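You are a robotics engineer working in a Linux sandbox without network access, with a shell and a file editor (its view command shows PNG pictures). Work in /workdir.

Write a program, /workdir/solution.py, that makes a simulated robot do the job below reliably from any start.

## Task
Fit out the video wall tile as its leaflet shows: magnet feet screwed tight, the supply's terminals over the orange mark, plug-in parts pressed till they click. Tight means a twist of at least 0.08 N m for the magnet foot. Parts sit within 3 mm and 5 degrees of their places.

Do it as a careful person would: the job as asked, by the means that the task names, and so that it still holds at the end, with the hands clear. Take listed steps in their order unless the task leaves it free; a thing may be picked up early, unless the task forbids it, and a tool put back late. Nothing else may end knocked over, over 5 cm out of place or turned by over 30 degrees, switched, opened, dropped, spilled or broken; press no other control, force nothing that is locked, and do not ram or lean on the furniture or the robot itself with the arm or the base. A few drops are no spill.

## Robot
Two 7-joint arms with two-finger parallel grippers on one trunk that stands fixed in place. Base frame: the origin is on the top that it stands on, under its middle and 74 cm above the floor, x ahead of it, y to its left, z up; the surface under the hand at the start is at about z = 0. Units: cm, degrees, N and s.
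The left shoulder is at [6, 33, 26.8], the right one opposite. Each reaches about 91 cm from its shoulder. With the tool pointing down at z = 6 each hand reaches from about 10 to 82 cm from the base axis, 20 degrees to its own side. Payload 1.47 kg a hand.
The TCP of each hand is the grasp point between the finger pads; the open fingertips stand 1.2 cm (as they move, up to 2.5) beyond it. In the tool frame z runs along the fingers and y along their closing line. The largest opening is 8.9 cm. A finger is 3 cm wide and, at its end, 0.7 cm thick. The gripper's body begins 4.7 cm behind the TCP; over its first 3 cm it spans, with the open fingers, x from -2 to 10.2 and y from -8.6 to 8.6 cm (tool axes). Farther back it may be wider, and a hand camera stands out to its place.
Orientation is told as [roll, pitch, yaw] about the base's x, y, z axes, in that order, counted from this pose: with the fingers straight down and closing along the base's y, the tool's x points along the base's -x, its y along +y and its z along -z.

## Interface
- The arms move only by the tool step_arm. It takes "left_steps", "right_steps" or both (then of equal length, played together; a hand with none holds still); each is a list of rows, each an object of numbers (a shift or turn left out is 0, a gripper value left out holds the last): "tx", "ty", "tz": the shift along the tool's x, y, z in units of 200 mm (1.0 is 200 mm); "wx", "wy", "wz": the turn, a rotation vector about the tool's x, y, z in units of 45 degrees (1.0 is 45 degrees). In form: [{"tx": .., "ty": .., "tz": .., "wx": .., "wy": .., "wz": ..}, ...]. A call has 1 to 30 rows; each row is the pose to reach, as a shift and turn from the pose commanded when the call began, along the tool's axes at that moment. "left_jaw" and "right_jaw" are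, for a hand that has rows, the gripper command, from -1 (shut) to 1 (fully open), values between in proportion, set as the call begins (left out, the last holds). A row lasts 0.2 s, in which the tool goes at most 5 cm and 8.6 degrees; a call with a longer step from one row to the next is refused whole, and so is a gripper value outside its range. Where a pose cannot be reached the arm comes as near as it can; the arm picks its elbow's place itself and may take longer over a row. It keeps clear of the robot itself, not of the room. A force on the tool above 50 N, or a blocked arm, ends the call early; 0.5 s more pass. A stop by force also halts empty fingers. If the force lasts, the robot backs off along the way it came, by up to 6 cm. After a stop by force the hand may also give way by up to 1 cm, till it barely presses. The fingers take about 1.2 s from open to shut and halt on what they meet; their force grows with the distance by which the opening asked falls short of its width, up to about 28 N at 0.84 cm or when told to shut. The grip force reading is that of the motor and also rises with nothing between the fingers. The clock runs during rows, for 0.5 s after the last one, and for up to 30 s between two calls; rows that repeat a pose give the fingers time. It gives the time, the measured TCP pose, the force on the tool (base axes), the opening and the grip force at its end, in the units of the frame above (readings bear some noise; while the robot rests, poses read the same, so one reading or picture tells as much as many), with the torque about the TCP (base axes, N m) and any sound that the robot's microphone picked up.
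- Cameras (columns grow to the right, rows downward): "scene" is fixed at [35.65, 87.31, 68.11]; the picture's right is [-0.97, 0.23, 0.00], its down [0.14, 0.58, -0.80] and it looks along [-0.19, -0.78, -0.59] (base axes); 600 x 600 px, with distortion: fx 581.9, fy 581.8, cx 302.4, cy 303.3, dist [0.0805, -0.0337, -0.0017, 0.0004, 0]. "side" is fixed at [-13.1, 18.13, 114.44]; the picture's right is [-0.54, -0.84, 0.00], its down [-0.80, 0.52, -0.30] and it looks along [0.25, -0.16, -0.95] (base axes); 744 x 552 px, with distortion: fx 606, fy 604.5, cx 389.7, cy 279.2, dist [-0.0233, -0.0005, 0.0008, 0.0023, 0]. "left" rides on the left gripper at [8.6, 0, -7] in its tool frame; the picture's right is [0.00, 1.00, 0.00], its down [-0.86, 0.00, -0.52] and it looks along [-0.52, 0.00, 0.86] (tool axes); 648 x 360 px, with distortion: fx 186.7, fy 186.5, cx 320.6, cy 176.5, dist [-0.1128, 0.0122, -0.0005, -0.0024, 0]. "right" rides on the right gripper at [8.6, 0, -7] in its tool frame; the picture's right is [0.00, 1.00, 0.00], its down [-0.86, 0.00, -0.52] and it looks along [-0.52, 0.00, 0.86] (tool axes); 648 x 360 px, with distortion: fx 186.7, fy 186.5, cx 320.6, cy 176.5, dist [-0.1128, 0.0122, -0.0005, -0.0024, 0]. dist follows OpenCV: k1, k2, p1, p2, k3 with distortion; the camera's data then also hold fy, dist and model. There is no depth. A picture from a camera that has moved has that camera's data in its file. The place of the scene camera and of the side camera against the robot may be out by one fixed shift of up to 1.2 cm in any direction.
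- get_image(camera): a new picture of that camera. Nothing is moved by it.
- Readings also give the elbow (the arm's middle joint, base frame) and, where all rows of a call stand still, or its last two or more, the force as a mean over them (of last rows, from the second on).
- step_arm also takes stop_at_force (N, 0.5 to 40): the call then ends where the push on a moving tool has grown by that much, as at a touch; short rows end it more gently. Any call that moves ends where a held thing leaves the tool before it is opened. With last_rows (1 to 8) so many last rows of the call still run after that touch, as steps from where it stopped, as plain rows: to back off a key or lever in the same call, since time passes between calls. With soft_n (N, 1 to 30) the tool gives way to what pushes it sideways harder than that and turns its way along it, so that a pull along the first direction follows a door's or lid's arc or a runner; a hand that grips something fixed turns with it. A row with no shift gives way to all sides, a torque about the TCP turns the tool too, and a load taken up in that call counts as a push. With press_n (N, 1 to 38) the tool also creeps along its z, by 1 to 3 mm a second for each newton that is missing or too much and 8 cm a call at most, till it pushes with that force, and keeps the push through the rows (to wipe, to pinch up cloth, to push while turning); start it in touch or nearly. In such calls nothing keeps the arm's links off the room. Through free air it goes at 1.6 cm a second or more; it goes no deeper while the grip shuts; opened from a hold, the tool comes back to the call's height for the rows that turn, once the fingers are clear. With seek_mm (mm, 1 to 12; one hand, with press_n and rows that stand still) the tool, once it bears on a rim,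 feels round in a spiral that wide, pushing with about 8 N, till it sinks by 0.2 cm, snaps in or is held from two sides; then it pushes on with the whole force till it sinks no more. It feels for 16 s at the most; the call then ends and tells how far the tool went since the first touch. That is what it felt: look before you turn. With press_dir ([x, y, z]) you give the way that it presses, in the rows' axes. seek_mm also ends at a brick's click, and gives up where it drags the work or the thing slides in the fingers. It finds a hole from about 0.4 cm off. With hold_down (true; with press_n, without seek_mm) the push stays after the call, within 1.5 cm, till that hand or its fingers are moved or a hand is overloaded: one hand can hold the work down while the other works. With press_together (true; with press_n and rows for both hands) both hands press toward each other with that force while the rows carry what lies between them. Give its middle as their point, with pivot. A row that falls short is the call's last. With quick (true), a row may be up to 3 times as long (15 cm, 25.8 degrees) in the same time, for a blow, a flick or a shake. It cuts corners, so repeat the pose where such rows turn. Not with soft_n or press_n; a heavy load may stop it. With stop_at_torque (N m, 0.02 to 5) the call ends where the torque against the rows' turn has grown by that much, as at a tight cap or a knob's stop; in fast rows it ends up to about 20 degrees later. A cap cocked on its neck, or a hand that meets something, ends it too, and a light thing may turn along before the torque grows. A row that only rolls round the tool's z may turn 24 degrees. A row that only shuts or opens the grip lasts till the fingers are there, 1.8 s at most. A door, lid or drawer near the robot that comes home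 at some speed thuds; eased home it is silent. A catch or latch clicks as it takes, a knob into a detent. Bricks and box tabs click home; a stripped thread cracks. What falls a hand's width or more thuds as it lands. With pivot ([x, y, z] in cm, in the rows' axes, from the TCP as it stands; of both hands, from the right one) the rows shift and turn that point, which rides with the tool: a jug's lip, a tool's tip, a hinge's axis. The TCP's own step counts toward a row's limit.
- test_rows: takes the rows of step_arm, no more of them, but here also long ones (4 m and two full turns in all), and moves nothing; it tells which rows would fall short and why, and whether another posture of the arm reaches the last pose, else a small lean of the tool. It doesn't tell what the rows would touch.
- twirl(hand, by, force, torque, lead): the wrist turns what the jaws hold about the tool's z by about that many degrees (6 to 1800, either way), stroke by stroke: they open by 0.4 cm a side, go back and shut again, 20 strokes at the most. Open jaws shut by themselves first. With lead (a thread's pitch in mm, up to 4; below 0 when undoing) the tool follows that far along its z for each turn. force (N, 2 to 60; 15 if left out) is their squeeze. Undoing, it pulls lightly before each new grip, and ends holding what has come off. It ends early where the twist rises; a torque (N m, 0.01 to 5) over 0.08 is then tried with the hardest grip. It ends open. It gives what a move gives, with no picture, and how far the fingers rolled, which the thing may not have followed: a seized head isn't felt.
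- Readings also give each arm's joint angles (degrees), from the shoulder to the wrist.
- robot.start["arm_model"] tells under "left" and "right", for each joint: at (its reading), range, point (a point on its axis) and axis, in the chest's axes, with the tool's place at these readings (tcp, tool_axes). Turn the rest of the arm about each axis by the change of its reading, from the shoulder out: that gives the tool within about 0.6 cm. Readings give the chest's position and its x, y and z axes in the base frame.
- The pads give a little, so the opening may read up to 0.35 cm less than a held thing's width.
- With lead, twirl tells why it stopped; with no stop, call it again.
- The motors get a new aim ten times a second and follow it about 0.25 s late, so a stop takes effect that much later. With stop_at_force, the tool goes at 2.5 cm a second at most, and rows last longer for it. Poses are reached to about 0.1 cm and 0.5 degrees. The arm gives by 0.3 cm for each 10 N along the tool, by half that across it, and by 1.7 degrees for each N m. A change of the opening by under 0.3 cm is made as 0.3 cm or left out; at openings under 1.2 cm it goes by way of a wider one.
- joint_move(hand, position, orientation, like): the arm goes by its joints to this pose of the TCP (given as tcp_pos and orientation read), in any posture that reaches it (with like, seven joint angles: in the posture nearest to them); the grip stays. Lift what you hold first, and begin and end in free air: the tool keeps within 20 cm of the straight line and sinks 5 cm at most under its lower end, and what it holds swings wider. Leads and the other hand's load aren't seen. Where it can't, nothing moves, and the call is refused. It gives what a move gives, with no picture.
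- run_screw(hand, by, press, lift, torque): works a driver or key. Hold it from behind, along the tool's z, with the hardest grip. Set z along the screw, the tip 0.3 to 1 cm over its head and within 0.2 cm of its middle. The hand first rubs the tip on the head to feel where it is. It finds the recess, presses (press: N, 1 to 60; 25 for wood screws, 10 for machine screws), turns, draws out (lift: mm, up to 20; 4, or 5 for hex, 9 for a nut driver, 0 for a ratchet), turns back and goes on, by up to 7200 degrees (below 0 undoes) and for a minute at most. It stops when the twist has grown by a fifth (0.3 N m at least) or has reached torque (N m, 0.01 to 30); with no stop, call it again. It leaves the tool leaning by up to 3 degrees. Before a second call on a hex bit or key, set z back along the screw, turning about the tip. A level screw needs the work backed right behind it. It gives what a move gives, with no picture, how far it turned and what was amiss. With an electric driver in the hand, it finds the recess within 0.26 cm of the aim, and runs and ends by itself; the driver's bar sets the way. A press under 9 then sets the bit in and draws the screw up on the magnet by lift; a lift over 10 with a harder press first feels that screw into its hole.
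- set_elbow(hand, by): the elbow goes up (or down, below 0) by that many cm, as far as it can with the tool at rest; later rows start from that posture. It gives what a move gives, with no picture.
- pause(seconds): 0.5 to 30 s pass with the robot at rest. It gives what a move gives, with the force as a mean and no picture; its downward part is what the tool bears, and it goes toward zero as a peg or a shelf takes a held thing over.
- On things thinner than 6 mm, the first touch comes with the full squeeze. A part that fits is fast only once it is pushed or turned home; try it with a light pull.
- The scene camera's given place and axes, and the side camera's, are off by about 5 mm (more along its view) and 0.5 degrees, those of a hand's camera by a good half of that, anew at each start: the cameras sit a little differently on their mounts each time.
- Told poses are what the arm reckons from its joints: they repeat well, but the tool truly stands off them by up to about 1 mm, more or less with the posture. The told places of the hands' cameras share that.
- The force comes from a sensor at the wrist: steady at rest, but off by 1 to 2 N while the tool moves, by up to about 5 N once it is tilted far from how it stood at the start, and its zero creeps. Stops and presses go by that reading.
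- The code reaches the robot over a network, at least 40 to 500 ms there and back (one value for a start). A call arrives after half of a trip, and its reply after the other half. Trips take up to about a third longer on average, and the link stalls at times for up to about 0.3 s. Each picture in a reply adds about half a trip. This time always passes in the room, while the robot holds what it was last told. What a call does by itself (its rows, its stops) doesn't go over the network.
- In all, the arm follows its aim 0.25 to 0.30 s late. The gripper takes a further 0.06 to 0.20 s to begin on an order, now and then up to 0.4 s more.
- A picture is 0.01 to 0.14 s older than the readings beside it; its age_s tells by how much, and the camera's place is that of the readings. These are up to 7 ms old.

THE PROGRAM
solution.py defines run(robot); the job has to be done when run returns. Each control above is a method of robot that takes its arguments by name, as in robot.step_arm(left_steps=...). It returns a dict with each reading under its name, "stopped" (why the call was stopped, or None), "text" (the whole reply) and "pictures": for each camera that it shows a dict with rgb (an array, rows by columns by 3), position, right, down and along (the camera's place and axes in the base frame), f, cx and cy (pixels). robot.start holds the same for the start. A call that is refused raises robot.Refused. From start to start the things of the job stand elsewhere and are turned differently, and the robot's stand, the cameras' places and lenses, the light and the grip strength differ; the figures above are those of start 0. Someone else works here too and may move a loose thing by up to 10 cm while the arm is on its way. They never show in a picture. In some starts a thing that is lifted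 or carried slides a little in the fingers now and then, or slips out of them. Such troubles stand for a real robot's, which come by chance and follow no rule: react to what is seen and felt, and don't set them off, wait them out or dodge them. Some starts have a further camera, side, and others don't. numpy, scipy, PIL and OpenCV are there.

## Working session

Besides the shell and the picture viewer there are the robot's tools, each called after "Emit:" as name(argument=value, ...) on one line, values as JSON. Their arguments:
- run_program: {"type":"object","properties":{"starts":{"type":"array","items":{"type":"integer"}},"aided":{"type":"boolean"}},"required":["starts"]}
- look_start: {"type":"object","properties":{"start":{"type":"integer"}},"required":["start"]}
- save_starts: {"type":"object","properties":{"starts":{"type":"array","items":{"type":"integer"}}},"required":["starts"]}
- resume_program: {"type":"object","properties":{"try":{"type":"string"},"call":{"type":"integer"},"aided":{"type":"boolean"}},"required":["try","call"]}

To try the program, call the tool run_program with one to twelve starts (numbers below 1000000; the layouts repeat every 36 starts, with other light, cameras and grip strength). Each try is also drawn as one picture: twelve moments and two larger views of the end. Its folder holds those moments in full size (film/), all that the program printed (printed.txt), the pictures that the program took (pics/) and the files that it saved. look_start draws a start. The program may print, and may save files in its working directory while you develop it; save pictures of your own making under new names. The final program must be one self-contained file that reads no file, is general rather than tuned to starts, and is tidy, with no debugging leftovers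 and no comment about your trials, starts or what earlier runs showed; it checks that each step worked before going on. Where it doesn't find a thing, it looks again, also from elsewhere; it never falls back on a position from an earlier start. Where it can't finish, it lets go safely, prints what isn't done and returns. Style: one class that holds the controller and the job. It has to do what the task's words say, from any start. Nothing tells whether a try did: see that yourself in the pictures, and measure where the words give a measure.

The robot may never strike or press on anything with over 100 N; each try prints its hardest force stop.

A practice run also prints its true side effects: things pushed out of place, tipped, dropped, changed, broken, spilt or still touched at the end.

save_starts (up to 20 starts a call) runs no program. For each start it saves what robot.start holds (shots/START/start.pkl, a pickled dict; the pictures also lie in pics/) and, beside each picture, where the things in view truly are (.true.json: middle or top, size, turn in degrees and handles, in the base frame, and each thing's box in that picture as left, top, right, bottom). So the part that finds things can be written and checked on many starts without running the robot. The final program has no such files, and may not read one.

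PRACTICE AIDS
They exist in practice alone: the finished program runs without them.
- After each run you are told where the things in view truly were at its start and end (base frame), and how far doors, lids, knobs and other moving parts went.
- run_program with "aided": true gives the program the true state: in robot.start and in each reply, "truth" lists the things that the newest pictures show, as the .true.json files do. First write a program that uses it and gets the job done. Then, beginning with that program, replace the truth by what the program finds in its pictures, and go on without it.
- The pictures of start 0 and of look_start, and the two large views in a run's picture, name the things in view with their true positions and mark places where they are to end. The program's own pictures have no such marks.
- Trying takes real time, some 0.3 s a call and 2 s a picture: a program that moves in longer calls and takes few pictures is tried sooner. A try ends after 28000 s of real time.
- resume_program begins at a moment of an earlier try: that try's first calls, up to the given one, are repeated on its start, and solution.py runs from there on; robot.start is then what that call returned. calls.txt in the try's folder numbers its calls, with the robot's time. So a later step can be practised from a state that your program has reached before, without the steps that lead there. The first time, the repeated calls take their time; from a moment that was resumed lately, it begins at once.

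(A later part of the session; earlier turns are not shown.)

Emit:
run_program(starts=[216,217,218,219,220,221,222,223,224,225,226,227], aided=false)

```text
start 216: the program ran to its end; ended at 2455 s after 1377 calls; force stops 1, the hardest at 50 N; side effects: none; picture: runs/084_start216/film.png
truly, at the start (base frame, cm): power supply middle [3.6, -16.5, 1.5], turned 55.0 degrees; hub cover middle [27.8, -31.1, 1.5], turned -95.0 degrees; magnet foot middle [54.5, 21.3, 1.2], turned -119.0 degrees; magnet foot middle [8.3, 16.2, 1.2], turned -174.0 degrees; magnet foot middle [29.8, 23.0, 1.2], turned -123.0 degrees; magnet foot middle [13.2, 16.2, 1.2], turned -156.0 degrees; locating pin middle [17.2, 34.8, 0.7], turned 54.0 degrees; locating pin middle [10.6, 24.3, 0.7], turned -157.0 degrees; side lock middle [46.0, 33.7, 0.8], turned -79.0 degrees; side lock middle [13.2, 1.1, 0.8], turned -3.0 degrees; power inlet middle [39.2, -37.2, 1.4], turned -96.0 degrees; power outlet middle [40.0, -26.7, 1.4], turned 93.0 degrees; carrying handle middle [34.1, 34.1, 0.7], turned -15.0 degrees; hub board middle [60.3, -36.9, 0.9], turned -52.0 degrees; receiving card middle [38.5, -48.6, 0.8], turned 37.0 degrees; narrow led module middle [40.1, 60.0, 6.4], turned -90.0 degrees
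truly, at the end (base frame, cm): power supply middle [26.2, -4.0, 3.9], turned -90.0 degrees; hub cover middle [32.9, -4.0, 3.9], turned -90.0 degrees; magnet foot middle [41.6, -14.2, 3.9], turned 71.0 degrees; magnet foot middle [21.4, 6.0, 3.9], turned -123.0 degrees; magnet foot middle [21.4, -14.2, 3.9], turned -27.0 degrees; magnet foot middle [41.6, 6.0, 3.9], turned -125.0 degrees; locating pin middle [42.1, -9.3, 4.1], turned -29.0 degrees; locating pin middle [42.1, 1.1, 4.1], turned -147.0 degrees; side lock middle [31.5, 6.1, 3.7], turned 90.0 degrees; side lock middle [31.5, -14.3, 3.7], turned 90.0 degrees; power inlet middle [21.3, 0.5, 4.0], turned -155.0 degrees; power outlet middle [21.3, -8.7, 4.0], turned -102.0 degrees; carrying handle middle [38.5, -4.1, 4.7], turned 90.0 degrees; receiving card middle [32.9, -4.1, 4.1], turned 90.0 degrees; narrow led module middle [23.9, 60.0, 6.4], turned -90.0 degrees; narrow led module middle [29.3, 60.0, 6.4], turned -90.0 degrees
[290 s] magnet foot fitted
[491 s] magnet foot fitted
[742 s] magnet foot fitted
[992 s] magnet foot fitted
[1055 s] hub board fitted
[1239 s] receiving card fitted
[1320 s] hub cover fitted
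[1394 s] power supply fitted
[1483 s] power inlet fitted
[1548 s] power outlet fitted
[1703 s] side lock fitted
[1797 s] side lock fitted
[1955 s] locating pin fitted
[2098 s] locating pin fitted
[2170 s] carrying handle: it had to be searched for
[2181 s] carrying handle: it is not where it was thought to be
[2195 s] carrying handle: it is not where it was thought to be
[2219 s] carrying handle: it is not where it was thought to be
[2273 s] carrying handle: it had to be searched for
[2351 s] carrying handle: it had to be searched for
[2450 s] carrying handle fitted
[2455 s] the tile is fitted out

start 217: the program ran to its end; ended at 2099 s after 1079 calls; force stops 0; side effects: none; picture: runs/084_start217/film.png
truly, at the start (base frame, cm): power supply middle [27.8, -46.0, 1.5], turned -37.0 degrees; hub cover middle [14.5, -61.7, 1.5], turned 131.0 degrees; magnet foot middle [7.3, -12.3, 1.2], turned -171.0 degrees; magnet foot middle [44.7, -7.3, 1.2], turned -31.0 degrees; magnet foot middle [0.0, -10.5, 1.2], turned -20.0 degrees; magnet foot middle [25.7, 16.9, 1.2], turned 65.0 degrees; locating pin middle [1.6, -22.2, 0.7], turned -111.0 degrees; locating pin middle [13.8, -26.7, 0.7], turned 45.0 degrees; side lock middle [33.1, 15.6, 0.8], turned -114.0 degrees; side lock middle [32.4, -6.8, 0.8], turned 11.0 degrees; power inlet middle [35.9, -55.3, 1.4], turned 96.0 degrees; power outlet middle [28.6, -55.3, 1.4], turned 115.0 degrees; carrying handle middle [57.4, 7.6, 0.7], turned 80.0 degrees; hub board middle [34.2, -66.2, 0.9], turned 123.0 degrees; receiving card middle [46.8, -64.9, 0.8], turned 31.0 degrees; lock holder middle [38.5, 3.0, 0.7], turned -90.0 degrees
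truly, at the end (base frame, cm): power supply middle [26.2, -24.1, 3.9], turned -90.0 degrees; hub cover middle [32.9, -24.1, 3.9], turned -90.0 degrees; magnet foot middle [21.4, -13.9, 3.9], turned -90.0 degrees; magnet foot middle [41.6, -13.9, 3.9], turned -102.0 degrees; magnet foot middle [21.4, -34.1, 3.9], turned 61.0 degrees; magnet foot middle [41.6, -34.1, 3.9], turned 74.0 degrees; locating pin middle [42.1, -18.9, 4.1], turned -175.0 degrees; locating pin middle [42.1, -29.2, 4.1], turned -30.0 degrees; side lock middle [31.5, -13.8, 3.7], turned -90.0 degrees; side lock middle [31.5, -34.2, 3.7], turned 90.0 degrees; power inlet middle [21.3, -19.4, 4.0], turned -69.0 degrees; power outlet middle [21.3, -28.6, 4.0], turned 131.0 degrees; carrying handle middle [38.5, -24.0, 4.7], turned -90.0 degrees; hub board middle [32.9, -24.0, 3.4], turned -90.0 degrees; receiving card middle [32.9, -24.1, 4.1], turned -90.0 degrees; pillar base middle [29.0, 59.0, 2.1], turned -90.0 degrees
[355 s] magnet foot fitted
[568 s] magnet foot fitted
[779 s] magnet foot fitted
[854 s] magnet foot: there is no free way for the arm
[892 s] magnet foot: there is no free way for the arm
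[1097 s] magnet foot fitted
[1128 s] hub board: it is no longer where it was
[1182 s] hub board fitted
[1260 s] receiving card fitted
[1329 s] hub cover fitted
[1414 s] power supply fitted
[1485 s] power inlet fitted
[1552 s] power outlet fitted
[1641 s] side lock fitted
[1785 s] side lock fitted
[1878 s] locating pin fitted
[1983 s] locating pin fitted
[2090 s] carrying handle fitted
[2098 s] the tile is fitted out

start 218: the program ran to its end; ended at 2783 s after 1599 calls; force stops 0; side effects: none; picture: runs/084_start218/film.png
truly, at the start (base frame, cm): power supply middle [41.0, -56.2, 1.5], turned -45.0 degrees; hub cover middle [27.4, -33.9, 1.5], turned -57.0 degrees; magnet foot middle [7.9, 21.7, 1.2], turned -114.0 degrees; magnet foot middle [57.7, 17.6, 1.2], turned -58.0 degrees; magnet foot middle [11.8, -1.0, 1.2], turned -176.0 degrees; magnet foot middle [16.5, 1.6, 1.2], turned 114.0 degrees; locating pin middle [20.0, 5.4, 0.7], turned -170.0 degrees; locating pin middle [33.0, 8.3, 0.7], turned -64.0 degrees; side lock middle [39.5, 31.7, 0.8], turned -99.0 degrees; side lock middle [18.9, 21.6, 0.8], turned -42.0 degrees; power inlet middle [59.9, -37.5, 1.4], turned -8.0 degrees; power outlet middle [51.9, -46.1, 1.4], turned -175.0 degrees; carrying handle middle [43.7, 23.3, 0.7], turned -2.0 degrees; hub board middle [13.7, -48.3, 0.9], turned 176.0 degrees; receiving card middle [44.2, -35.3, 0.8], turned 108.0 degrees; video wall tile middle [36.5, -9.0, 2.2], turned -90.0 degrees
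truly, at the end (base frame, cm): power supply middle [31.2, -9.1, 3.9], turned -90.0 degrees; hub cover middle [37.9, -9.0, 3.9], turned -90.0 degrees; magnet foot middle [26.4, 1.0, 3.9], turned 11.0 degrees; magnet foot middle [46.6, 1.0, 3.9], turned -167.0 degrees; magnet foot middle [46.6, -19.2, 3.9], turned -136.0 degrees; magnet foot middle [26.4, -19.2, 3.9], turned 81.0 degrees; locating pin middle [47.1, -14.3, 4.2], turned -16.0 degrees; locating pin middle [47.0, -3.9, 4.1], turned 166.0 degrees; side lock middle [36.5, 1.1, 3.7], turned 90.0 degrees; side lock middle [36.5, -19.3, 3.7], turned 90.0 degrees; power inlet middle [26.3, -4.5, 4.0], turned 34.0 degrees; power outlet middle [26.3, -13.7, 4.0], turned -145.0 degrees; carrying handle middle [43.5, -9.1, 4.7], turned 90.0 degrees; receiving card middle [37.9, -9.1, 4.0], turned 91.0 degrees; narrow led module middle [28.9, 55.0, 6.4], turned -90.0 degrees; narrow led module middle [34.3, 55.0, 6.4], turned -90.0 degrees
[134 s] magnet foot: it slipped out of the fingers
[150 s] magnet foot: it had to be searched for
[463 s] magnet foot fitted
[474 s] magnet foot: it is not where it was thought to be
[730 s] magnet foot fitted
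[760 s] magnet foot: it slipped out of the fingers
[782 s] magnet foot: it had to be searched for
[1073 s] magnet foot fitted
[1285 s] magnet foot fitted
[1308 s] hub board: it is no longer where it was
[1376 s] hub board fitted
[1487 s] receiving card fitted
[1569 s] hub cover fitted
[1604 s] power supply: it slipped out of the fingers
[1614 s] power supply: it had to be searched for
[1687 s] power supply fitted
[1752 s] power inlet fitted
[1806 s] power outlet fitted
[1902 s] side lock fitted
[1974 s] side lock: it had to be searched for
[1984 s] side lock: it is not where it was thought to be
[1996 s] side lock: it is not where it was thought to be
[2040 s] side lock: it had to be searched for
[2281 s] side lock: it does not go into its socket
[2327 s] side lock: it had to be searched for
[2394 s] side lock fitted
[2529 s] locating pin fitted
[2687 s] locating pin fitted
[2774 s] carrying handle fitted
[2783 s] the tile is fitted out

start 219: the program ran to its end; ended at 2072 s after 1045 calls; force stops 1, the hardest at 50 N; side effects: none; picture: runs/084_start219/film.png
truly, at the start (base frame, cm): power supply middle [20.3, -49.0, 1.5], turned -14.0 degrees; hub cover middle [38.3, -42.5, 1.5], turned 99.0 degrees; magnet foot middle [11.1, 20.0, 1.2], turned 120.0 degrees; magnet foot middle [8.8, -12.2, 1.2], turned 58.0 degrees; magnet foot middle [15.9, -28.1, 1.2], turned -113.0 degrees; magnet foot middle [20.0, -23.2, 1.2], turned 114.0 degrees; locating pin middle [18.8, 4.8, 0.7], turned -115.0 degrees; locating pin middle [42.5, 23.4, 0.7], turned -115.0 degrees; side lock middle [59.6, 9.0, 0.8], turned -88.0 degrees; side lock middle [11.8, -1.6, 0.8], turned -103.0 degrees; power inlet middle [52.3, -47.0, 1.4], turned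 -56.0 degrees; power outlet middle [22.3, -59.3, 1.4], turned 112.0 degrees; carrying handle middle [15.9, -14.4, 0.7], turned -96.0 degrees; hub board middle [64.7, -50.7, 0.9], turned -5.0 degrees; receiving card middle [50.5, -61.0, 0.8], turned 32.0 degrees; red dot matrix block middle [21.8, -91.5, 0.7], turned -95.0 degrees
truly, at the end (base frame, cm): power supply middle [31.2, -19.0, 3.9], turned -90.0 degrees; hub cover middle [37.9, -19.0, 3.9], turned 90.0 degrees; magnet foot middle [46.6, -8.9, 3.9], turned 54.0 degrees; magnet foot middle [26.4, -29.1, 3.9], turned 93.0 degrees; magnet foot middle [46.6, -29.1, 3.9], turned -62.0 degrees; magnet foot middle [26.4, -8.9, 3.9], turned 135.0 degrees; locating pin middle [47.0, -24.3, 4.1], turned 10.0 degrees; locating pin middle [47.1, -13.8, 4.1], turned -173.0 degrees; side lock middle [36.5, -29.2, 3.7], turned 90.0 degrees; side lock middle [36.5, -8.8, 3.7], turned -90.0 degrees; power inlet middle [26.3, -14.4, 4.0], turned -161.0 degrees; power outlet middle [26.3, -23.6, 4.0], turned -142.0 degrees; carrying handle middle [43.5, -19.0, 4.7], turned -90.0 degrees; hub board middle [37.9, -19.0, 3.4], turned 90.0 degrees; receiving card middle [37.9, -19.0, 4.0], turned -90.0 degrees; narrow led module middle [28.9, 45.0, 6.4], turned -90.0 degrees
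[304 s] magnet foot fitted
[522 s] magnet foot fitted
[728 s] magnet foot fitted
[980 s] magnet foot fitted
[1106 s] hub board fitted
[1172 s] receiving card fitted
[1242 s] hub cover fitted
[1320 s] power supply fitted
[1379 s] power inlet fitted
[1437 s] power outlet fitted
[1597 s] side lock fitted
[1744 s] side lock fitted
[1830 s] locating pin fitted
[1968 s] locating pin fitted
[2068 s] carrying handle fitted
[2072 s] the tile is fitted out

start 220: the program ran to its end; ended at 2645 s after 1335 calls; force stops 1, the hardest at 50 N; side effects: none; picture: runs/084_start220/film.png
truly, at the start (base frame, cm): power supply middle [26.2, -33.6, 1.5], turned -89.0 degrees; hub cover middle [35.6, -34.0, 1.5], turned -76.0 degrees; magnet foot middle [31.4, 7.9, 1.2], turned 159.0 degrees; magnet foot middle [3.2, 9.0, 1.2], turned 174.0 degrees; magnet foot middle [10.5, -13.6, 1.2], turned -19.0 degrees; magnet foot middle [26.4, 31.7, 1.2], turned 58.0 degrees; locating pin middle [13.0, 11.6, 0.7], turned -108.0 degrees; locating pin middle [15.8, 6.9, 0.7], turned 38.0 degrees; side lock middle [41.3, 9.2, 0.8], turned 71.0 degrees; side lock middle [31.7, 28.3, 0.8], turned -2.0 degrees; power inlet middle [7.8, -21.3, 1.4], turned 69.0 degrees; power outlet middle [5.1, -15.9, 1.4], turned -10.0 degrees; carrying handle middle [40.6, 31.5, 0.7], turned 23.0 degrees; hub board middle [13.8, -48.7, 0.9], turned 105.0 degrees; receiving card middle [33.5, -53.2, 0.8], turned -86.0 degrees; narrow led module middle [40.1, 55.0, 6.4], turned -90.0 degrees
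truly, at the end (base frame, cm): power supply middle [26.2, -9.0, 3.9], turned -90.0 degrees; hub cover middle [32.9, -9.1, 3.9], turned 90.0 degrees; magnet foot middle [21.3, -19.2, 3.9], turned 86.0 degrees; magnet foot middle [41.5, -19.2, 3.9], turned -71.0 degrees; magnet foot middle [21.4, 1.0, 3.9], turned -40.0 degrees; magnet foot middle [41.6, 1.0, 3.9], turned 35.0 degrees; locating pin middle [42.0, -14.3, 4.2], turned 176.0 degrees; locating pin middle [42.0, -3.9, 4.1], turned 171.0 degrees; side lock middle [31.5, 1.1, 3.7], turned 90.0 degrees; side lock middle [31.4, -19.3, 3.7], turned 90.0 degrees; power inlet middle [21.2, -4.5, 4.0], turned -147.0 degrees; power outlet middle [21.2, -13.7, 4.0], turned 125.0 degrees; carrying handle middle [38.4, -9.1, 4.7], turned 90.0 degrees; hub board middle [32.8, -9.1, 3.4], turned -90.0 degrees; receiving card middle [32.8, -9.1, 4.0], turned -90.0 degrees; narrow led module middle [23.9, 55.0, 6.4], turned -90.0 degrees
[336 s] magnet foot fitted
[562 s] magnet foot fitted
[586 s] magnet foot: the fingers did not get hold of it
[894 s] magnet foot fitted
[1137 s] magnet foot fitted
[1215 s] hub board fitted
[1399 s] receiving card: it does not go into its socket
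[1411 s] receiving card: it slipped out of the fingers
[1423 s] receiving card: it had to be searched for
[1600 s] receiving card fitted
[1685 s] hub cover fitted
[1770 s] power supply fitted
[1875 s] power inlet fitted
[1943 s] power outlet fitted
[2099 s] side lock fitted
[2253 s] side lock fitted
[2350 s] locating pin: it slipped out of the fingers
[2370 s] locating pin: it had to be searched for
[2418 s] locating pin fitted
[2433 s] locating pin: it is not where it was thought to be
[2531 s] locating pin fitted
[2636 s] carrying handle fitted
[2645 s] the tile is fitted out

start 221: the program ran to its end; ended at 2882 s after 1270 calls; force stops 0; side effects: none; picture: runs/084_start221/film.png
truly, at the start (base frame, cm): power supply middle [40.2, -59.0, 1.5], turned 163.0 degrees; hub cover middle [38.7, -41.7, 1.5], turned -87.0 degrees; magnet foot middle [16.1, 14.0, 1.2], turned 54.0 degrees; magnet foot middle [30.0, 21.6, 1.2], turned 78.0 degrees; magnet foot middle [13.3, -5.6, 1.2], turned 123.0 degrees; magnet foot middle [17.2, -11.9, 1.2], turned 13.0 degrees; locating pin middle [15.8, -17.1, 0.7], turned 9.0 degrees; locating pin middle [36.2, -1.2, 0.7], turned -75.0 degrees; side lock middle [43.8, -2.0, 0.8], turned 176.0 degrees; side lock middle [56.3, 20.6, 0.8], turned 161.0 degrees; power inlet middle [15.3, -44.7, 1.4], turned -113.0 degrees; power outlet middle [47.5, -38.9, 1.4], turned 127.0 degrees; carrying handle middle [59.7, 8.6, 0.7], turned 139.0 degrees; hub board middle [30.6, -43.3, 0.9], turned 89.0 degrees; receiving card middle [17.0, -64.4, 0.8], turned -136.0 degrees; video wall tile middle [36.5, -19.0, 2.2], turned -90.0 degrees
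truly, at the end (base frame, cm): power supply middle [40.2, -59.0, 1.5], turned 163.0 degrees; hub cover middle [38.8, -41.7, 1.5], turned -87.0 degrees; magnet foot middle [45.5, -24.0, 4.1], turned 166.0 degrees; magnet foot middle [46.6, -8.9, 3.9], turned 55.0 degrees; magnet foot middle [26.4, -8.9, 3.9], turned 65.0 degrees; magnet foot middle [26.4, -29.1, 3.9], turned -74.0 degrees; locating pin middle [15.8, -17.1, 0.7], turned 9.0 degrees; locating pin middle [36.2, -1.2, 0.7], turned -75.0 degrees; side lock middle [43.8, -2.0, 0.8], turned 176.0 degrees; side lock middle [56.3, 20.6, 0.8], turned 161.0 degrees; power inlet middle [15.3, -44.7, 1.4], turned -113.0 degrees; power outlet middle [16.2, 5.9, 1.4], turned 80.0 degrees; carrying handle middle [59.7, 8.6, 0.7], turned 139.0 degrees; hub board middle [18.3, -10.3, 1.0], turned 133.0 degrees; receiving card middle [17.0, -64.4, 0.8], turned -136.0 degrees; narrow led module middle [28.9, 45.0, 6.4], turned -90.0 degrees
] magnet foot: it is not where it was thought to be
[1594 s] magnet foot: it is not where it was thought to be
[1612 s] magnet foot: it is not where it was thought to be
[1658 s] magnet foot: it had to be searched for
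[1699 s] magnet foot: it is not where it was thought to be
[1717 s] magnet foot: it is not where it was thought to be
[1731 s] magnet foot: it is not where it was thought to be
[1748 s] magnet foot: it is not where it was thought to be
[1764 s] magnet foot: it is not where it was thought to be
[1866 s] magnet foot: it had to be searched for
[1878 s] magnet foot: it is not where it was thought to be
[1893 s] magnet foot: it is not where it was thought to be
[1905 s] magnet foot: it is not where it was thought to be
[1930 s] magnet foot: it is not where it was thought to be
[1946 s] magnet foot: it is not where it was thought to be
[1991 s] magnet foot: it had to be searched for
[2036 s] magnet foot: it is not where it was thought to be
[2054 s] magnet foot: it is not where it was thought to be
[2072 s] magnet foot: it is not where it was thought to be
[2090 s] magnet foot: it is not where it was thought to be
[2104 s] magnet foot: it is not where it was thought to be
[2204 s] magnet foot: it had to be searched for
[2213 s] magnet foot: it is not where it was thought to be
[2230 s] magnet foot: it is not where it was thought to be
[2244 s] magnet foot: it is not where it was thought to be
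[2254 s] magnet foot: it is not where it was thought to be
[2268 s] magnet foot: it is not where it was thought to be
[2314 s] magnet foot: it had to be searched for
[2352 s] magnet foot: it is not where it was thought to be
[2364 s] magnet foot: it is not where it was thought to be
[2405 s] magnet foot: the fingers did not get hold of it
[2419 s] magnet foot: it is not where it was thought to be
[2438 s] magnet foot: it is not where it was thought to be
[2538 s] magnet foot: it had to be searched for
[2635 s] magnet foot: the fingers did not get hold of it
[2652 s] magnet foot: it is not where it was thought to be
[2667 s] magnet foot: it is not where it was thought to be
[2785 s] magnet foot: the fingers did not get hold of it
[2796 s] magnet foot: it is not where it was thought to be
[2849 s] magnet foot: it had to be searched for
[2849 s] gave up on the magnet foot
[2882 s] not fitted: magnet foot (1), hub board (1), receiving card (1), hub cover (1), power supply (1), power inlet (1), power outlet (1), side lock (2), locating pin (2), carrying handle (1)

start 222: the program ran to its end; ended at 2217 s after 1023 calls; force stops 0; side effects: none; picture: runs/084_start222/film.png
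truly, at the start (base frame, cm): power supply middle [16.5, -56.8, 1.5], turned -159.0 degrees; hub cover middle [42.7, -53.1, 1.5], turned -84.0 degrees; magnet foot middle [7.0, -12.3, 1.2], turned -96.0 degrees; magnet foot middle [9.3, -21.5, 1.2], turned 51.0 degrees; magnet foot middle [19.0, -1.1, 1.2], turned -106.0 degrees; magnet foot middle [41.1, 14.7, 1.2], turned 147.0 degrees; locating pin middle [40.6, -11.7, 0.7], turned -45.0 degrees; locating pin middle [40.8, 8.2, 0.7], turned -69.0 degrees; side lock middle [40.9, 1.2, 1.6], turned -90.0 degrees; side lock middle [36.2, 10.9, 0.8], turned 13.0 degrees; power inlet middle [59.1, -59.5, 1.4], turned 111.0 degrees; power outlet middle [34.3, -61.4, 1.4], turned -119.0 degrees; carrying handle middle [58.1, 2.7, 0.7], turned -137.0 degrees; hub board middle [32.2, -52.2, 0.9], turned -85.0 degrees; receiving card middle [49.6, -65.6, 0.8], turned -127.0 degrees; lock holder middle [43.5, -2.0, 0.7], turned -90.0 degrees
truly, at the end (base frame, cm): power supply middle [31.2, -29.0, 3.9], turned -90.0 degrees; hub cover middle [37.9, -29.0, 3.9], turned -90.0 degrees; magnet foot middle [26.3, -39.1, 3.9], turned 49.0 degrees; magnet foot middle [26.3, -18.9, 3.9], turned 15.0 degrees; magnet foot middle [46.5, -39.1, 3.9], turned 15.0 degrees; magnet foot middle [46.5, -18.9, 3.9], turned 13.0 degrees; locating pin middle [47.0, -34.2, 4.1], turned -16.0 degrees; locating pin middle [47.0, -23.8, 4.1], turned -9.0 degrees; side lock middle [36.4, -39.2, 3.7], turned -90.0 degrees; side lock middle [36.4, -18.8, 3.7], turned -90.0 degrees; power inlet middle [26.2, -24.4, 4.0], turned -9.0 degrees; power outlet middle [26.2, -33.6, 4.0], turned 31.0 degrees; carrying handle middle [43.4, -29.0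, 4.7], turned -90.0 degrees; hub board middle [37.8, -29.0, 3.4], turned -90.0 degrees; receiving card middle [37.8, -29.0, 4.1], turned -89.0 degrees; pillar base middle [34.0, 54.0, 2.1], turned -90.0 degrees
[347 s] magnet foot fitted
[600 s] magnet foot fitted
[920 s] magnet foot fitted
[1141 s] magnet foot fitted
[1206 s] hub board fitted
[1270 s] receiving card fitted
[1342 s] hub cover fitted
[1421 s] power supply fitted
[1558 s] power inlet fitted
[1632 s] power outlet fitted
[1728 s] side lock fitted
[1822 s] side lock fitted
[1973 s] locating pin fitted
[2101 s] locating pin fitted
[2212 s] carrying handle fitted
[2217 s] the tile is fitted out

start 223: the program ran to its end; ended at 2370 s after 1081 calls; force stops 0; side effects: none; picture: runs/084_start223/film.png
truly, at the start (base frame, cm): power supply middle [27.8, -34.4, 1.5], turned 111.0 degrees; hub cover middle [16.5, -21.6, 1.5], turned -71.0 degrees; magnet foot middle [31.7, 33.2, 1.2], turned -144.0 degrees; magnet foot middle [54.2, 20.8, 1.2], turned -85.0 degrees; magnet foot middle [13.8, 1.0, 1.2], turned 174.0 degrees; magnet foot middle [40.1, 7.0, 1.2], turned 53.0 degrees; locating pin middle [15.1, -3.3, 0.7], turned -164.0 degrees; locating pin middle [46.0, 8.1, 0.7], turned 99.0 degrees; side lock middle [17.1, 9.0, 0.8], turned 150.0 degrees; side lock middle [58.9, 24.8, 0.8], turned -94.0 degrees; power inlet middle [38.3, -52.7, 1.4], turned -107.0 degrees; power outlet middle [32.4, -50.9, 1.4], turned -154.0 degrees; carrying handle middle [45.0, 32.7, 0.7], turned -162.0 degrees; hub board middle [22.2, -56.7, 0.9], turned 12.0 degrees; receiving card middle [36.5, -30.4, 0.8], turned -80.0 degrees; tile leaflet middle [62.4, -9.0, 13.3], turned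 -90.0 degrees
truly, at the end (base frame, cm): power supply middle [31.2, -9.0, 3.9], turned -90.0 degrees; hub cover middle [37.9, -9.0, 3.9], turned -90.0 degrees; magnet foot middle [46.5, -19.1, 3.9], turned -137.0 degrees; magnet foot middle [26.3, -19.1, 3.9], turned -42.0 degrees; magnet foot middle [26.3, 1.1, 3.9], turned -26.0 degrees; magnet foot middle [46.5, 1.1, 3.9], turned 60.0 degrees; locating pin middle [47.0, -3.8, 4.1], turned -9.0 degrees; locating pin middle [47.0, -14.2, 4.1], turned -164.0 degrees; side lock middle [36.4, -19.2, 3.7], turned 90.0 degrees; side lock middle [36.4, 1.2, 3.7], turned -90.0 degrees; power inlet middle [26.2, -4.4, 4.0], turned 30.0 degrees; power outlet middle [26.2, -13.6, 4.0], turned -34.0 degrees; carrying handle middle [43.4, -9.0, 4.7], turned -90.0 degrees; hub board middle [37.8, -9.0, 3.4], turned -90.0 degrees; receiving card middle [37.8, -9.0, 4.0], turned -90.0 degrees; narrow led module middle [28.9, 55.0, 6.4], turned -90.0 degrees
[336 s] magnet foot fitted
[564 s] magnet foot fitted
[812 s] magnet foot fitted
[1042 s] magnet foot fitted
[1128 s] hub board fitted
[1252 s] receiving card fitted
[1345 s] hub cover fitted
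[1439 s] power supply fitted
[1532 s] power inlet fitted
[1600 s] power outlet fitted
[1717 s] side lock fitted
[1925 s] side lock fitted
[2085 s] locating pin fitted
[2234 s] locating pin fitted
[2363 s] carrying handle fitted
[2370 s] the tile is fitted out

start 224: the program ran to its end; ended at 2597 s after 1241 calls; force stops 0; side effects: none; picture: runs/084_start224/film.png
truly, at the start (base frame, cm): power supply middle [28.3, -62.1, 1.5], turned -17.0 degrees; hub cover middle [36.2, -40.4, 1.5], turned -88.0 degrees; magnet foot middle [16.4, -12.0, 1.2], turned -12.0 degrees; magnet foot middle [57.8, 8.4, 1.2], turned 137.0 degrees; magnet foot middle [37.5, 3.1, 1.2], turned -24.0 degrees; magnet foot middle [27.4, 1.8, 1.2], turned 77.0 degrees; locating pin middle [25.6, 26.3, 0.7], turned 119.0 degrees; locating pin middle [19.6, 2.5, 0.7], turned -65.0 degrees; side lock middle [15.8, 20.9, 0.8], turned -109.0 degrees; side lock middle [47.1, 2.9, 0.8], turned -174.0 degrees; power inlet middle [18.7, -45.3, 1.4], turned 93.0 degrees; power outlet middle [30.1, -34.9, 1.4], turned 4.0 degrees; carrying handle middle [42.7, 27.2, 0.7], turned -3.0 degrees; hub board middle [46.4, -37.0, 0.9], turned 71.0 degrees; receiving card middle [44.3, -54.8, 0.8], turned -40.0 degrees; video wall tile middle [36.5, -14.0, 2.2], turned -90.0 degrees
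truly, at the end (base frame, cm): power supply middle [31.2, -14.1, 3.9], turned -90.0 degrees; hub cover middle [37.9, -14.1, 3.9], turned -90.0 degrees; magnet foot middle [26.4, -24.2, 3.9], turned -51.0 degrees; magnet foot middle [46.6, -24.1, 3.9], turned -125.0 degrees; magnet foot middle [46.6, -3.9, 3.9], turned -47.0 degrees; magnet foot middle [26.4, -4.0, 3.9], turned -66.0 degrees; locating pin middle [47.1, -19.2, 4.1], turned -175.0 degrees; locating pin middle [47.0, -8.8, 4.1], turned -81.0 degrees; side lock middle [36.5, -3.8, 3.7], turned 90.0 degrees; side lock middle [36.5, -24.2, 3.7], turned 90.0 degrees; power inlet middle [26.3, -9.5, 4.0], turned 152.0 degrees; power outlet middle [26.3, -18.7, 4.0], turned 109.0 degrees; carrying handle middle [43.5, -14.0, 4.7], turned 90.0 degrees; hub board middle [37.9, -14.0, 3.4], turned 90.0 degrees; receiving card middle [37.9, -14.1, 4.1], turned -90.0 degrees; narrow led module middle [28.9, 50.0, 6.4], turned -90.0 degrees
[334 s] magnet foot fitted
[558 s] magnet foot fitted
[827 s] magnet foot fitted
[1053 s] magnet foot fitted
[1148 s] hub board fitted
[1331 s] receiving card fitted
[1413 s] hub cover fitted
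[1503 s] power supply fitted
[1585 s] power inlet fitted
[1649 s] power outlet fitted
[1697 s] side lock: it slipped out of the fingers
[1717 s] side lock: it had to be searched for
[1901 s] side lock fitted
[2069 s] side lock fitted
[2221 s] locating pin fitted
[2256 s] locating pin: it slipped out of the fingers
[2273 s] locating pin: it had to be searched for
[2323 s] locating pin: it slipped out of the fingers
[2337 s] locating pin: it had to be searched for
[2474 s] locating pin fitted
[2591 s] carrying handle fitted
[2597 s] the tile is fitted out

start 225: the program ran to its end; ended at 2360 s after 1197 calls; force stops 0; side effects: none; picture: runs/084_start225/film.png
truly, at the start (base frame, cm): power supply middle [6.1, -55.9, 1.5], turned 115.0 degrees; hub cover middle [39.7, -56.1, 1.5], turned -2.0 degrees; magnet foot middle [15.2, -40.3, 1.2], turned -130.0 degrees; magnet foot middle [12.0, -23.6, 1.2], turned 96.0 degrees; magnet foot middle [25.9, 2.1, 1.0], turned 3.0 degrees; magnet foot middle [32.3, 7.2, 1.2], turned 151.0 degrees; locating pin middle [27.4, -19.2, 0.7], turned 9.0 degrees; locating pin middle [11.5, -5.2, 0.7], turned 29.0 degrees; side lock middle [5.6, -16.3, 0.8], turned -141.0 degrees; side lock middle [22.3, 6.3, 0.8], turned -89.0 degrees; power inlet middle [39.7, -71.4, 1.4], turned 90.0 degrees; power outlet middle [57.1, -64.4, 1.4], turned -12.0 degrees; carrying handle middle [49.5, -9.4, 0.9], turned -63.0 degrees; hub board middle [18.0, -56.9, 0.9], turned -69.0 degrees; receiving card middle [23.1, -83.9, 0.8], turned 69.0 degrees; lock holder middle [38.5, -7.0, 0.7], turned -90.0 degrees
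truly, at the end (base frame, cm): power supply middle [26.2, -33.9, 3.9], turned -90.0 degrees; hub cover middle [32.9, -34.0, 3.9], turned 90.0 degrees; magnet foot middle [41.5, -44.1, 3.9], turned 17.0 degrees; magnet foot middle [21.4, -23.8, 3.9], turned 35.0 degrees; magnet foot middle [21.3, -44.0, 3.9], turned -96.0 degrees; magnet foot middle [41.6, -23.9, 3.9], turned 162.0 degrees; locating pin middle [42.0, -39.2, 4.1], turned -166.0 degrees; locating pin middle [42.1, -28.8, 4.1], turned -34.0 degrees; side lock middle [31.4, -44.2, 3.7], turned -90.0 degrees; side lock middle [31.5, -23.8, 3.7], turned -90.0 degrees; power inlet middle [21.3, -29.3, 4.0], turned -120.0 degrees; power outlet middle [21.3, -38.5, 4.0], turned 122.0 degrees; carrying handle middle [38.5, -34.0, 4.7], turned 90.0 degrees; hub board middle [32.9, -34.0, 3.4], turned 90.0 degrees; receiving card middle [32.9, -34.0, 4.0], turned -90.0 degrees; corner post middle [32.3, 67.0, 7.5], turned -90.0 degrees
[311 s] magnet foot fitted
[574 s] magnet foot fitted
[842 s] magnet foot fitted
[1178 s] magnet foot fitted
[1244 s] hub board fitted
[1303 s] receiving card fitted
[1369 s] hub cover fitted
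[1523 s] power supply fitted
[1594 s] power inlet fitted
[1671 s] power outlet fitted
[1777 s] side lock fitted
[1889 s] side lock fitted
[1973 s] locating pin: it slipped out of the fingers
[1983 s] locating pin: it had to be searched for
[2016 s] locating pin: it slipped out of the fingers
[2025 s] locating pin: it had to be searched for
[2111 s] locating pin fitted
[2254 s] locating pin fitted
[2356 s] carrying handle fitted
[2360 s] the tile is fitted out

start 226: the program ran to its end; ended at 2238 s after 1100 calls; force stops 0; side effects: none; picture: runs/084_start226/film.png
truly, at the start (base frame, cm): power supply middle [19.5, -15.5, 1.5], turned 19.0 degrees; hub cover middle [39.5, -12.5, 1.5], turned -160.0 degrees; magnet foot middle [16.8, 43.7, 1.2], turned -115.0 degrees; magnet foot middle [42.8, 28.4, 1.2], turned -28.0 degrees; magnet foot middle [48.9, 49.6, 1.2], turned 140.0 degrees; magnet foot middle [13.4, 18.2, 1.2], turned 53.0 degrees; locating pin middle [16.6, -2.0, 0.7], turned -109.0 degrees; locating pin middle [22.3, 55.4, 0.7], turned 132.0 degrees; side lock middle [17.5, 26.6, 0.8], turned 65.0 degrees; side lock middle [63.5, 35.8, 0.8], turned 174.0 degrees; power inlet middle [58.8, -16.9, 1.4], turned 65.0 degrees; power outlet middle [24.8, -41.0, 1.4], turned 85.0 degrees; carrying handle middle [49.4, 41.2, 0.7], turned -88.0 degrees; hub board middle [59.5, -31.9, 0.9], turned -175.0 degrees; receiving card middle [43.6, -25.5, 0.8], turned -14.0 degrees; tile leaflet middle [62.7, 9.3, 13.3], turned -90.0 degrees
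truly, at the end (base frame, cm): power supply middle [31.2, 11.1, 3.9], turned -90.0 degrees; hub cover middle [37.9, 11.1, 3.9], turned -90.0 degrees; magnet foot middle [46.6, 21.2, 3.9], turned -113.0 degrees; magnet foot middle [26.4, 1.0, 3.9], turned 106.0 degrees; magnet foot middle [46.6, 1.0, 3.9], turned 133.0 degrees; magnet foot middle [26.4, 21.2, 3.9], turned 88.0 degrees; locating pin middle [47.0, 5.9, 4.1], turned 0.0 degrees; locating pin middle [47.1, 16.3, 4.1], turned 10.0 degrees; side lock middle [36.5, 0.9, 3.7], turned 90.0 degrees; side lock middle [36.5, 21.3, 3.7], turned 90.0 degrees; power inlet middle [26.3, 15.7, 4.0], turned -40.0 degrees; power outlet middle [26.3, 6.5, 4.0], turned 71.0 degrees; carrying handle middle [43.5, 11.1, 4.7], turned -90.0 degrees; hub board middle [37.9, 11.1, 3.4], turned -90.0 degrees; receiving card middle [37.9, 11.1, 4.1], turned 89.0 degrees; narrow led module middle [28.9, 75.0, 6.4], turned -90.0 degrees
[347 s] magnet foot fitted
[558 s] magnet foot fitted
[785 s] magnet foot fitted
[1005 s] magnet foot fitted
[1039 s] hub board: it slipped out of the fingers
[1044 s] hub board: it had to be searched for
[1125 s] hub board fitted
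[1193 s] receiving card fitted
[1266 s] hub cover fitted
[1350 s] power supply fitted
[1432 s] power inlet fitted
[1553 s] power outlet fitted
[1714 s] side lock fitted
[1875 s] side lock fitted
[2000 s] locating pin fitted
[2120 s] locating pin fitted
[2230 s] carrying handle fitted
[2238 s] the tile is fitted out

start 227: the program ran to its end; ended at 2071 s after 1051 calls; force stops 0; side effects: none; picture: runs/084_start227/film.png
truly, at the start (base frame, cm): power supply middle [24.7, -38.8, 1.5], turned -14.0 degrees; hub cover middle [43.3, -42.1, 1.5], turned -81.0 degrees; magnet foot middle [33.9, 22.5, 1.2], turned 129.0 degrees; magnet foot middle [15.7, 18.2, 1.2], turned -80.0 degrees; magnet foot middle [56.6, 9.9, 1.2], turned -77.0 degrees; magnet foot middle [17.4, -18.9, 1.2], turned -20.0 degrees; locating pin middle [16.6, -25.7, 0.7], turned -99.0 degrees; locating pin middle [32.6, -1.5, 0.7], turned 32.0 degrees; side lock middle [42.3, 22.7, 0.8], turned 144.0 degrees; side lock middle [10.6, -11.1, 0.8], turned 101.0 degrees; power inlet middle [12.7, -43.7, 1.4], turned -166.0 degrees; power outlet middle [41.0, -53.5, 1.4], turned -112.0 degrees; carrying handle middle [53.8, 19.0, 0.7], turned 115.0 degrees; hub board middle [29.4, -65.1, 0.9], turned -158.0 degrees; receiving card middle [52.3, -59.5, 0.8], turned 102.0 degrees; lock holder middle [43.5, 8.0, 0.7], turned -90.0 degrees
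truly, at the end (base frame, cm): power supply middle [31.2, -19.0, 3.9], turned -90.0 degrees; hub cover middle [37.9, -19.0, 3.9], turned -90.0 degrees; magnet foot middle [46.6, -8.9, 3.9], turned 129.0 degrees; magnet foot middle [46.6, -29.1, 3.9], turned -142.0 degrees; magnet foot middle [26.4, -8.9, 3.9], turned -162.0 degrees; magnet foot middle [26.4, -29.1, 3.9], turned -46.0 degrees; locating pin middle [47.1, -13.8, 4.2], turned -7.0 degrees; locating pin middle [47.1, -24.2, 4.1], turned 174.0 degrees; side lock middle [36.5, -8.8, 3.7], turned -90.0 degrees; side lock middle [36.5, -29.2, 3.7], turned -90.0 degrees; power inlet middle [26.3, -14.4, 4.0], turned -64.0 degrees; power outlet middle [26.3, -23.6, 4.0], turned -22.0 degrees; carrying handle middle [43.5, -19.0, 4.7], turned 90.0 degrees; hub board middle [37.9, -19.0, 3.4], turned 90.0 degrees; receiving card middle [37.9, -19.0, 4.0], turned -90.0 degrees; narrow led module middle [28.9, 45.0, 6.4], turned -90.0 degrees
[326 s] magnet foot fitted
[544 s] magnet foot fitted
[755 s] magnet foot fitted
[977 s] magnet foot fitted
[1048 s] hub board fitted
[1124 s] receiving card fitted
[1190 s] hub cover fitted
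[1313 s] power supply fitted
[1440 s] power inlet fitted
[1564 s] power outlet fitted
[1667 s] side lock fitted
[1772 s] side lock fitted
[1881 s] locating pin fitted
[1976 s] locating pin fitted
[2065 s] carrying handle fitted
[2071 s] the tile is fitted out
```

```bash
cd /workdir; cp solution.py solution_safe2.py; ls runs/084_start221 runs/084_start221/film; head -60 runs/084_start221/printed.txt; ls runs/084_start221/pics | wc -l; head -3 runs/084_start221/calls.txt
```

```text
runs/084_start221:
calls.txt
film
film.png
pics
printed.txt
solution.py

runs/084_start221/film:
00_0s.png
01_47s.png
02_118s.png
03_195s.png
04_340s.png
05_608s.png
06_994s.png
07_1301s.png
08_1617s.png
09_2023s.png
10_2363s.png
11_2882s.png
[140 s] magnet foot: it slipped out of the fingers
[152 s] magnet foot: it had to be searched for
[449 s] magnet foot fitted
[667 s] magnet foot fitted
[718 s] magnet foot: it slipped out of the fingers
[824 s] magnet foot: it had to be searched for
[837 s] magnet foot: it is not where it was thought to be
[1071 s] magnet foot fitted
[1087 s] magnet foot: it is not where it was thought to be
[1101 s] magnet foot: it is not where it was thought to be
[1115 s] magnet foot: it is not where it was thought to be
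[1131 s] magnet foot: it is not where it was thought to be
[1148 s] magnet foot: it is not where it was thought to be
[1241 s] magnet foot: it had to be searched for
[1252 s] magnet foot: it is not where it was thought to be
[1265 s] magnet foot: it is not where it was thought to be
[1278 s] magnet foot: it is not where it was thought to be
[1290 s] magnet foot: it is not where it was thought to be
[1302 s] magnet foot: it is not where it was thought to be
[1347 s] magnet foot: it had to be searched for
[1387 s] magnet foot: it is not where it was thought to be
[1402 s] magnet foot: it is not where it was thought to be
[1416 s] magnet foot: it is not where it was thought to be
[1416 s] magnet foot: no camera gets a view of it
[1432 s] magnet foot: it is not where it was thought to be
[1534 s] magnet foot: it had to be searched for
[1546 s] magnet foot: it is not where it was thought to be
[1562 s] magnet foot: it is not where it was thought to be
[1577 s] magnet foot: it is not where it was thought to be
[1594 s] magnet foot: it is not where it was thought to be
[1612 s] magnet foot: it is not where it was thought to be
[1658 s] magnet foot: it had to be searched for
[1699 s] magnet foot: it is not where it was thought to be
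[1717 s] magnet foot: it is not where it was thought to be
[1731 s] magnet foot: it is not where it was thought to be
[1748 s] magnet foot: it is not where it was thought to be
[1764 s] magnet foot: it is not where it was thought to be
[1866 s] magnet foot: it had to be searched for
[1878 s] magnet foot: it is not where it was thought to be
[1893 s] magnet foot: it is not where it was thought to be
[1905 s] magnet foot: it is not where it was thought to be
[1930 s] magnet foot: it is not where it was thought to be
[1946 s] magnet foot: it is not where it was thought to be
[1991 s] magnet foot: it had to be searched for
[2036 s] magnet foot: it is not where it was thought to be
[2054 s] magnet foot: it is not where it was thought to be
[2072 s] magnet foot: it is not where it was thought to be
[2090 s] magnet foot: it is not where it was thought to be
[2104 s] magnet foot: it is not where it was thought to be
[2204 s] magnet foot: it had to be searched for
[2213 s] magnet foot: it is not where it was thought to be
[2230 s] magnet foot: it is not where it was thought to be
[2244 s] magnet foot: it is not where it was thought to be
[2254 s] magnet foot: it is not where it was thought to be
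[2268 s] magnet foot: it is not where it was thought to be
[2314 s] magnet foot: it had to be searched for
[2352 s] magnet foot: it is not where it was thought to be
[2364 s] magnet foot: it is not where it was thought to be
[2405 s] magnet foot: the fingers did not get hold of it
[2419 s] magnet foot: it is not where it was thought to be
548
1 0.1 s get_image
2 0.4 s get_image
3 4.4 s joint_move
```

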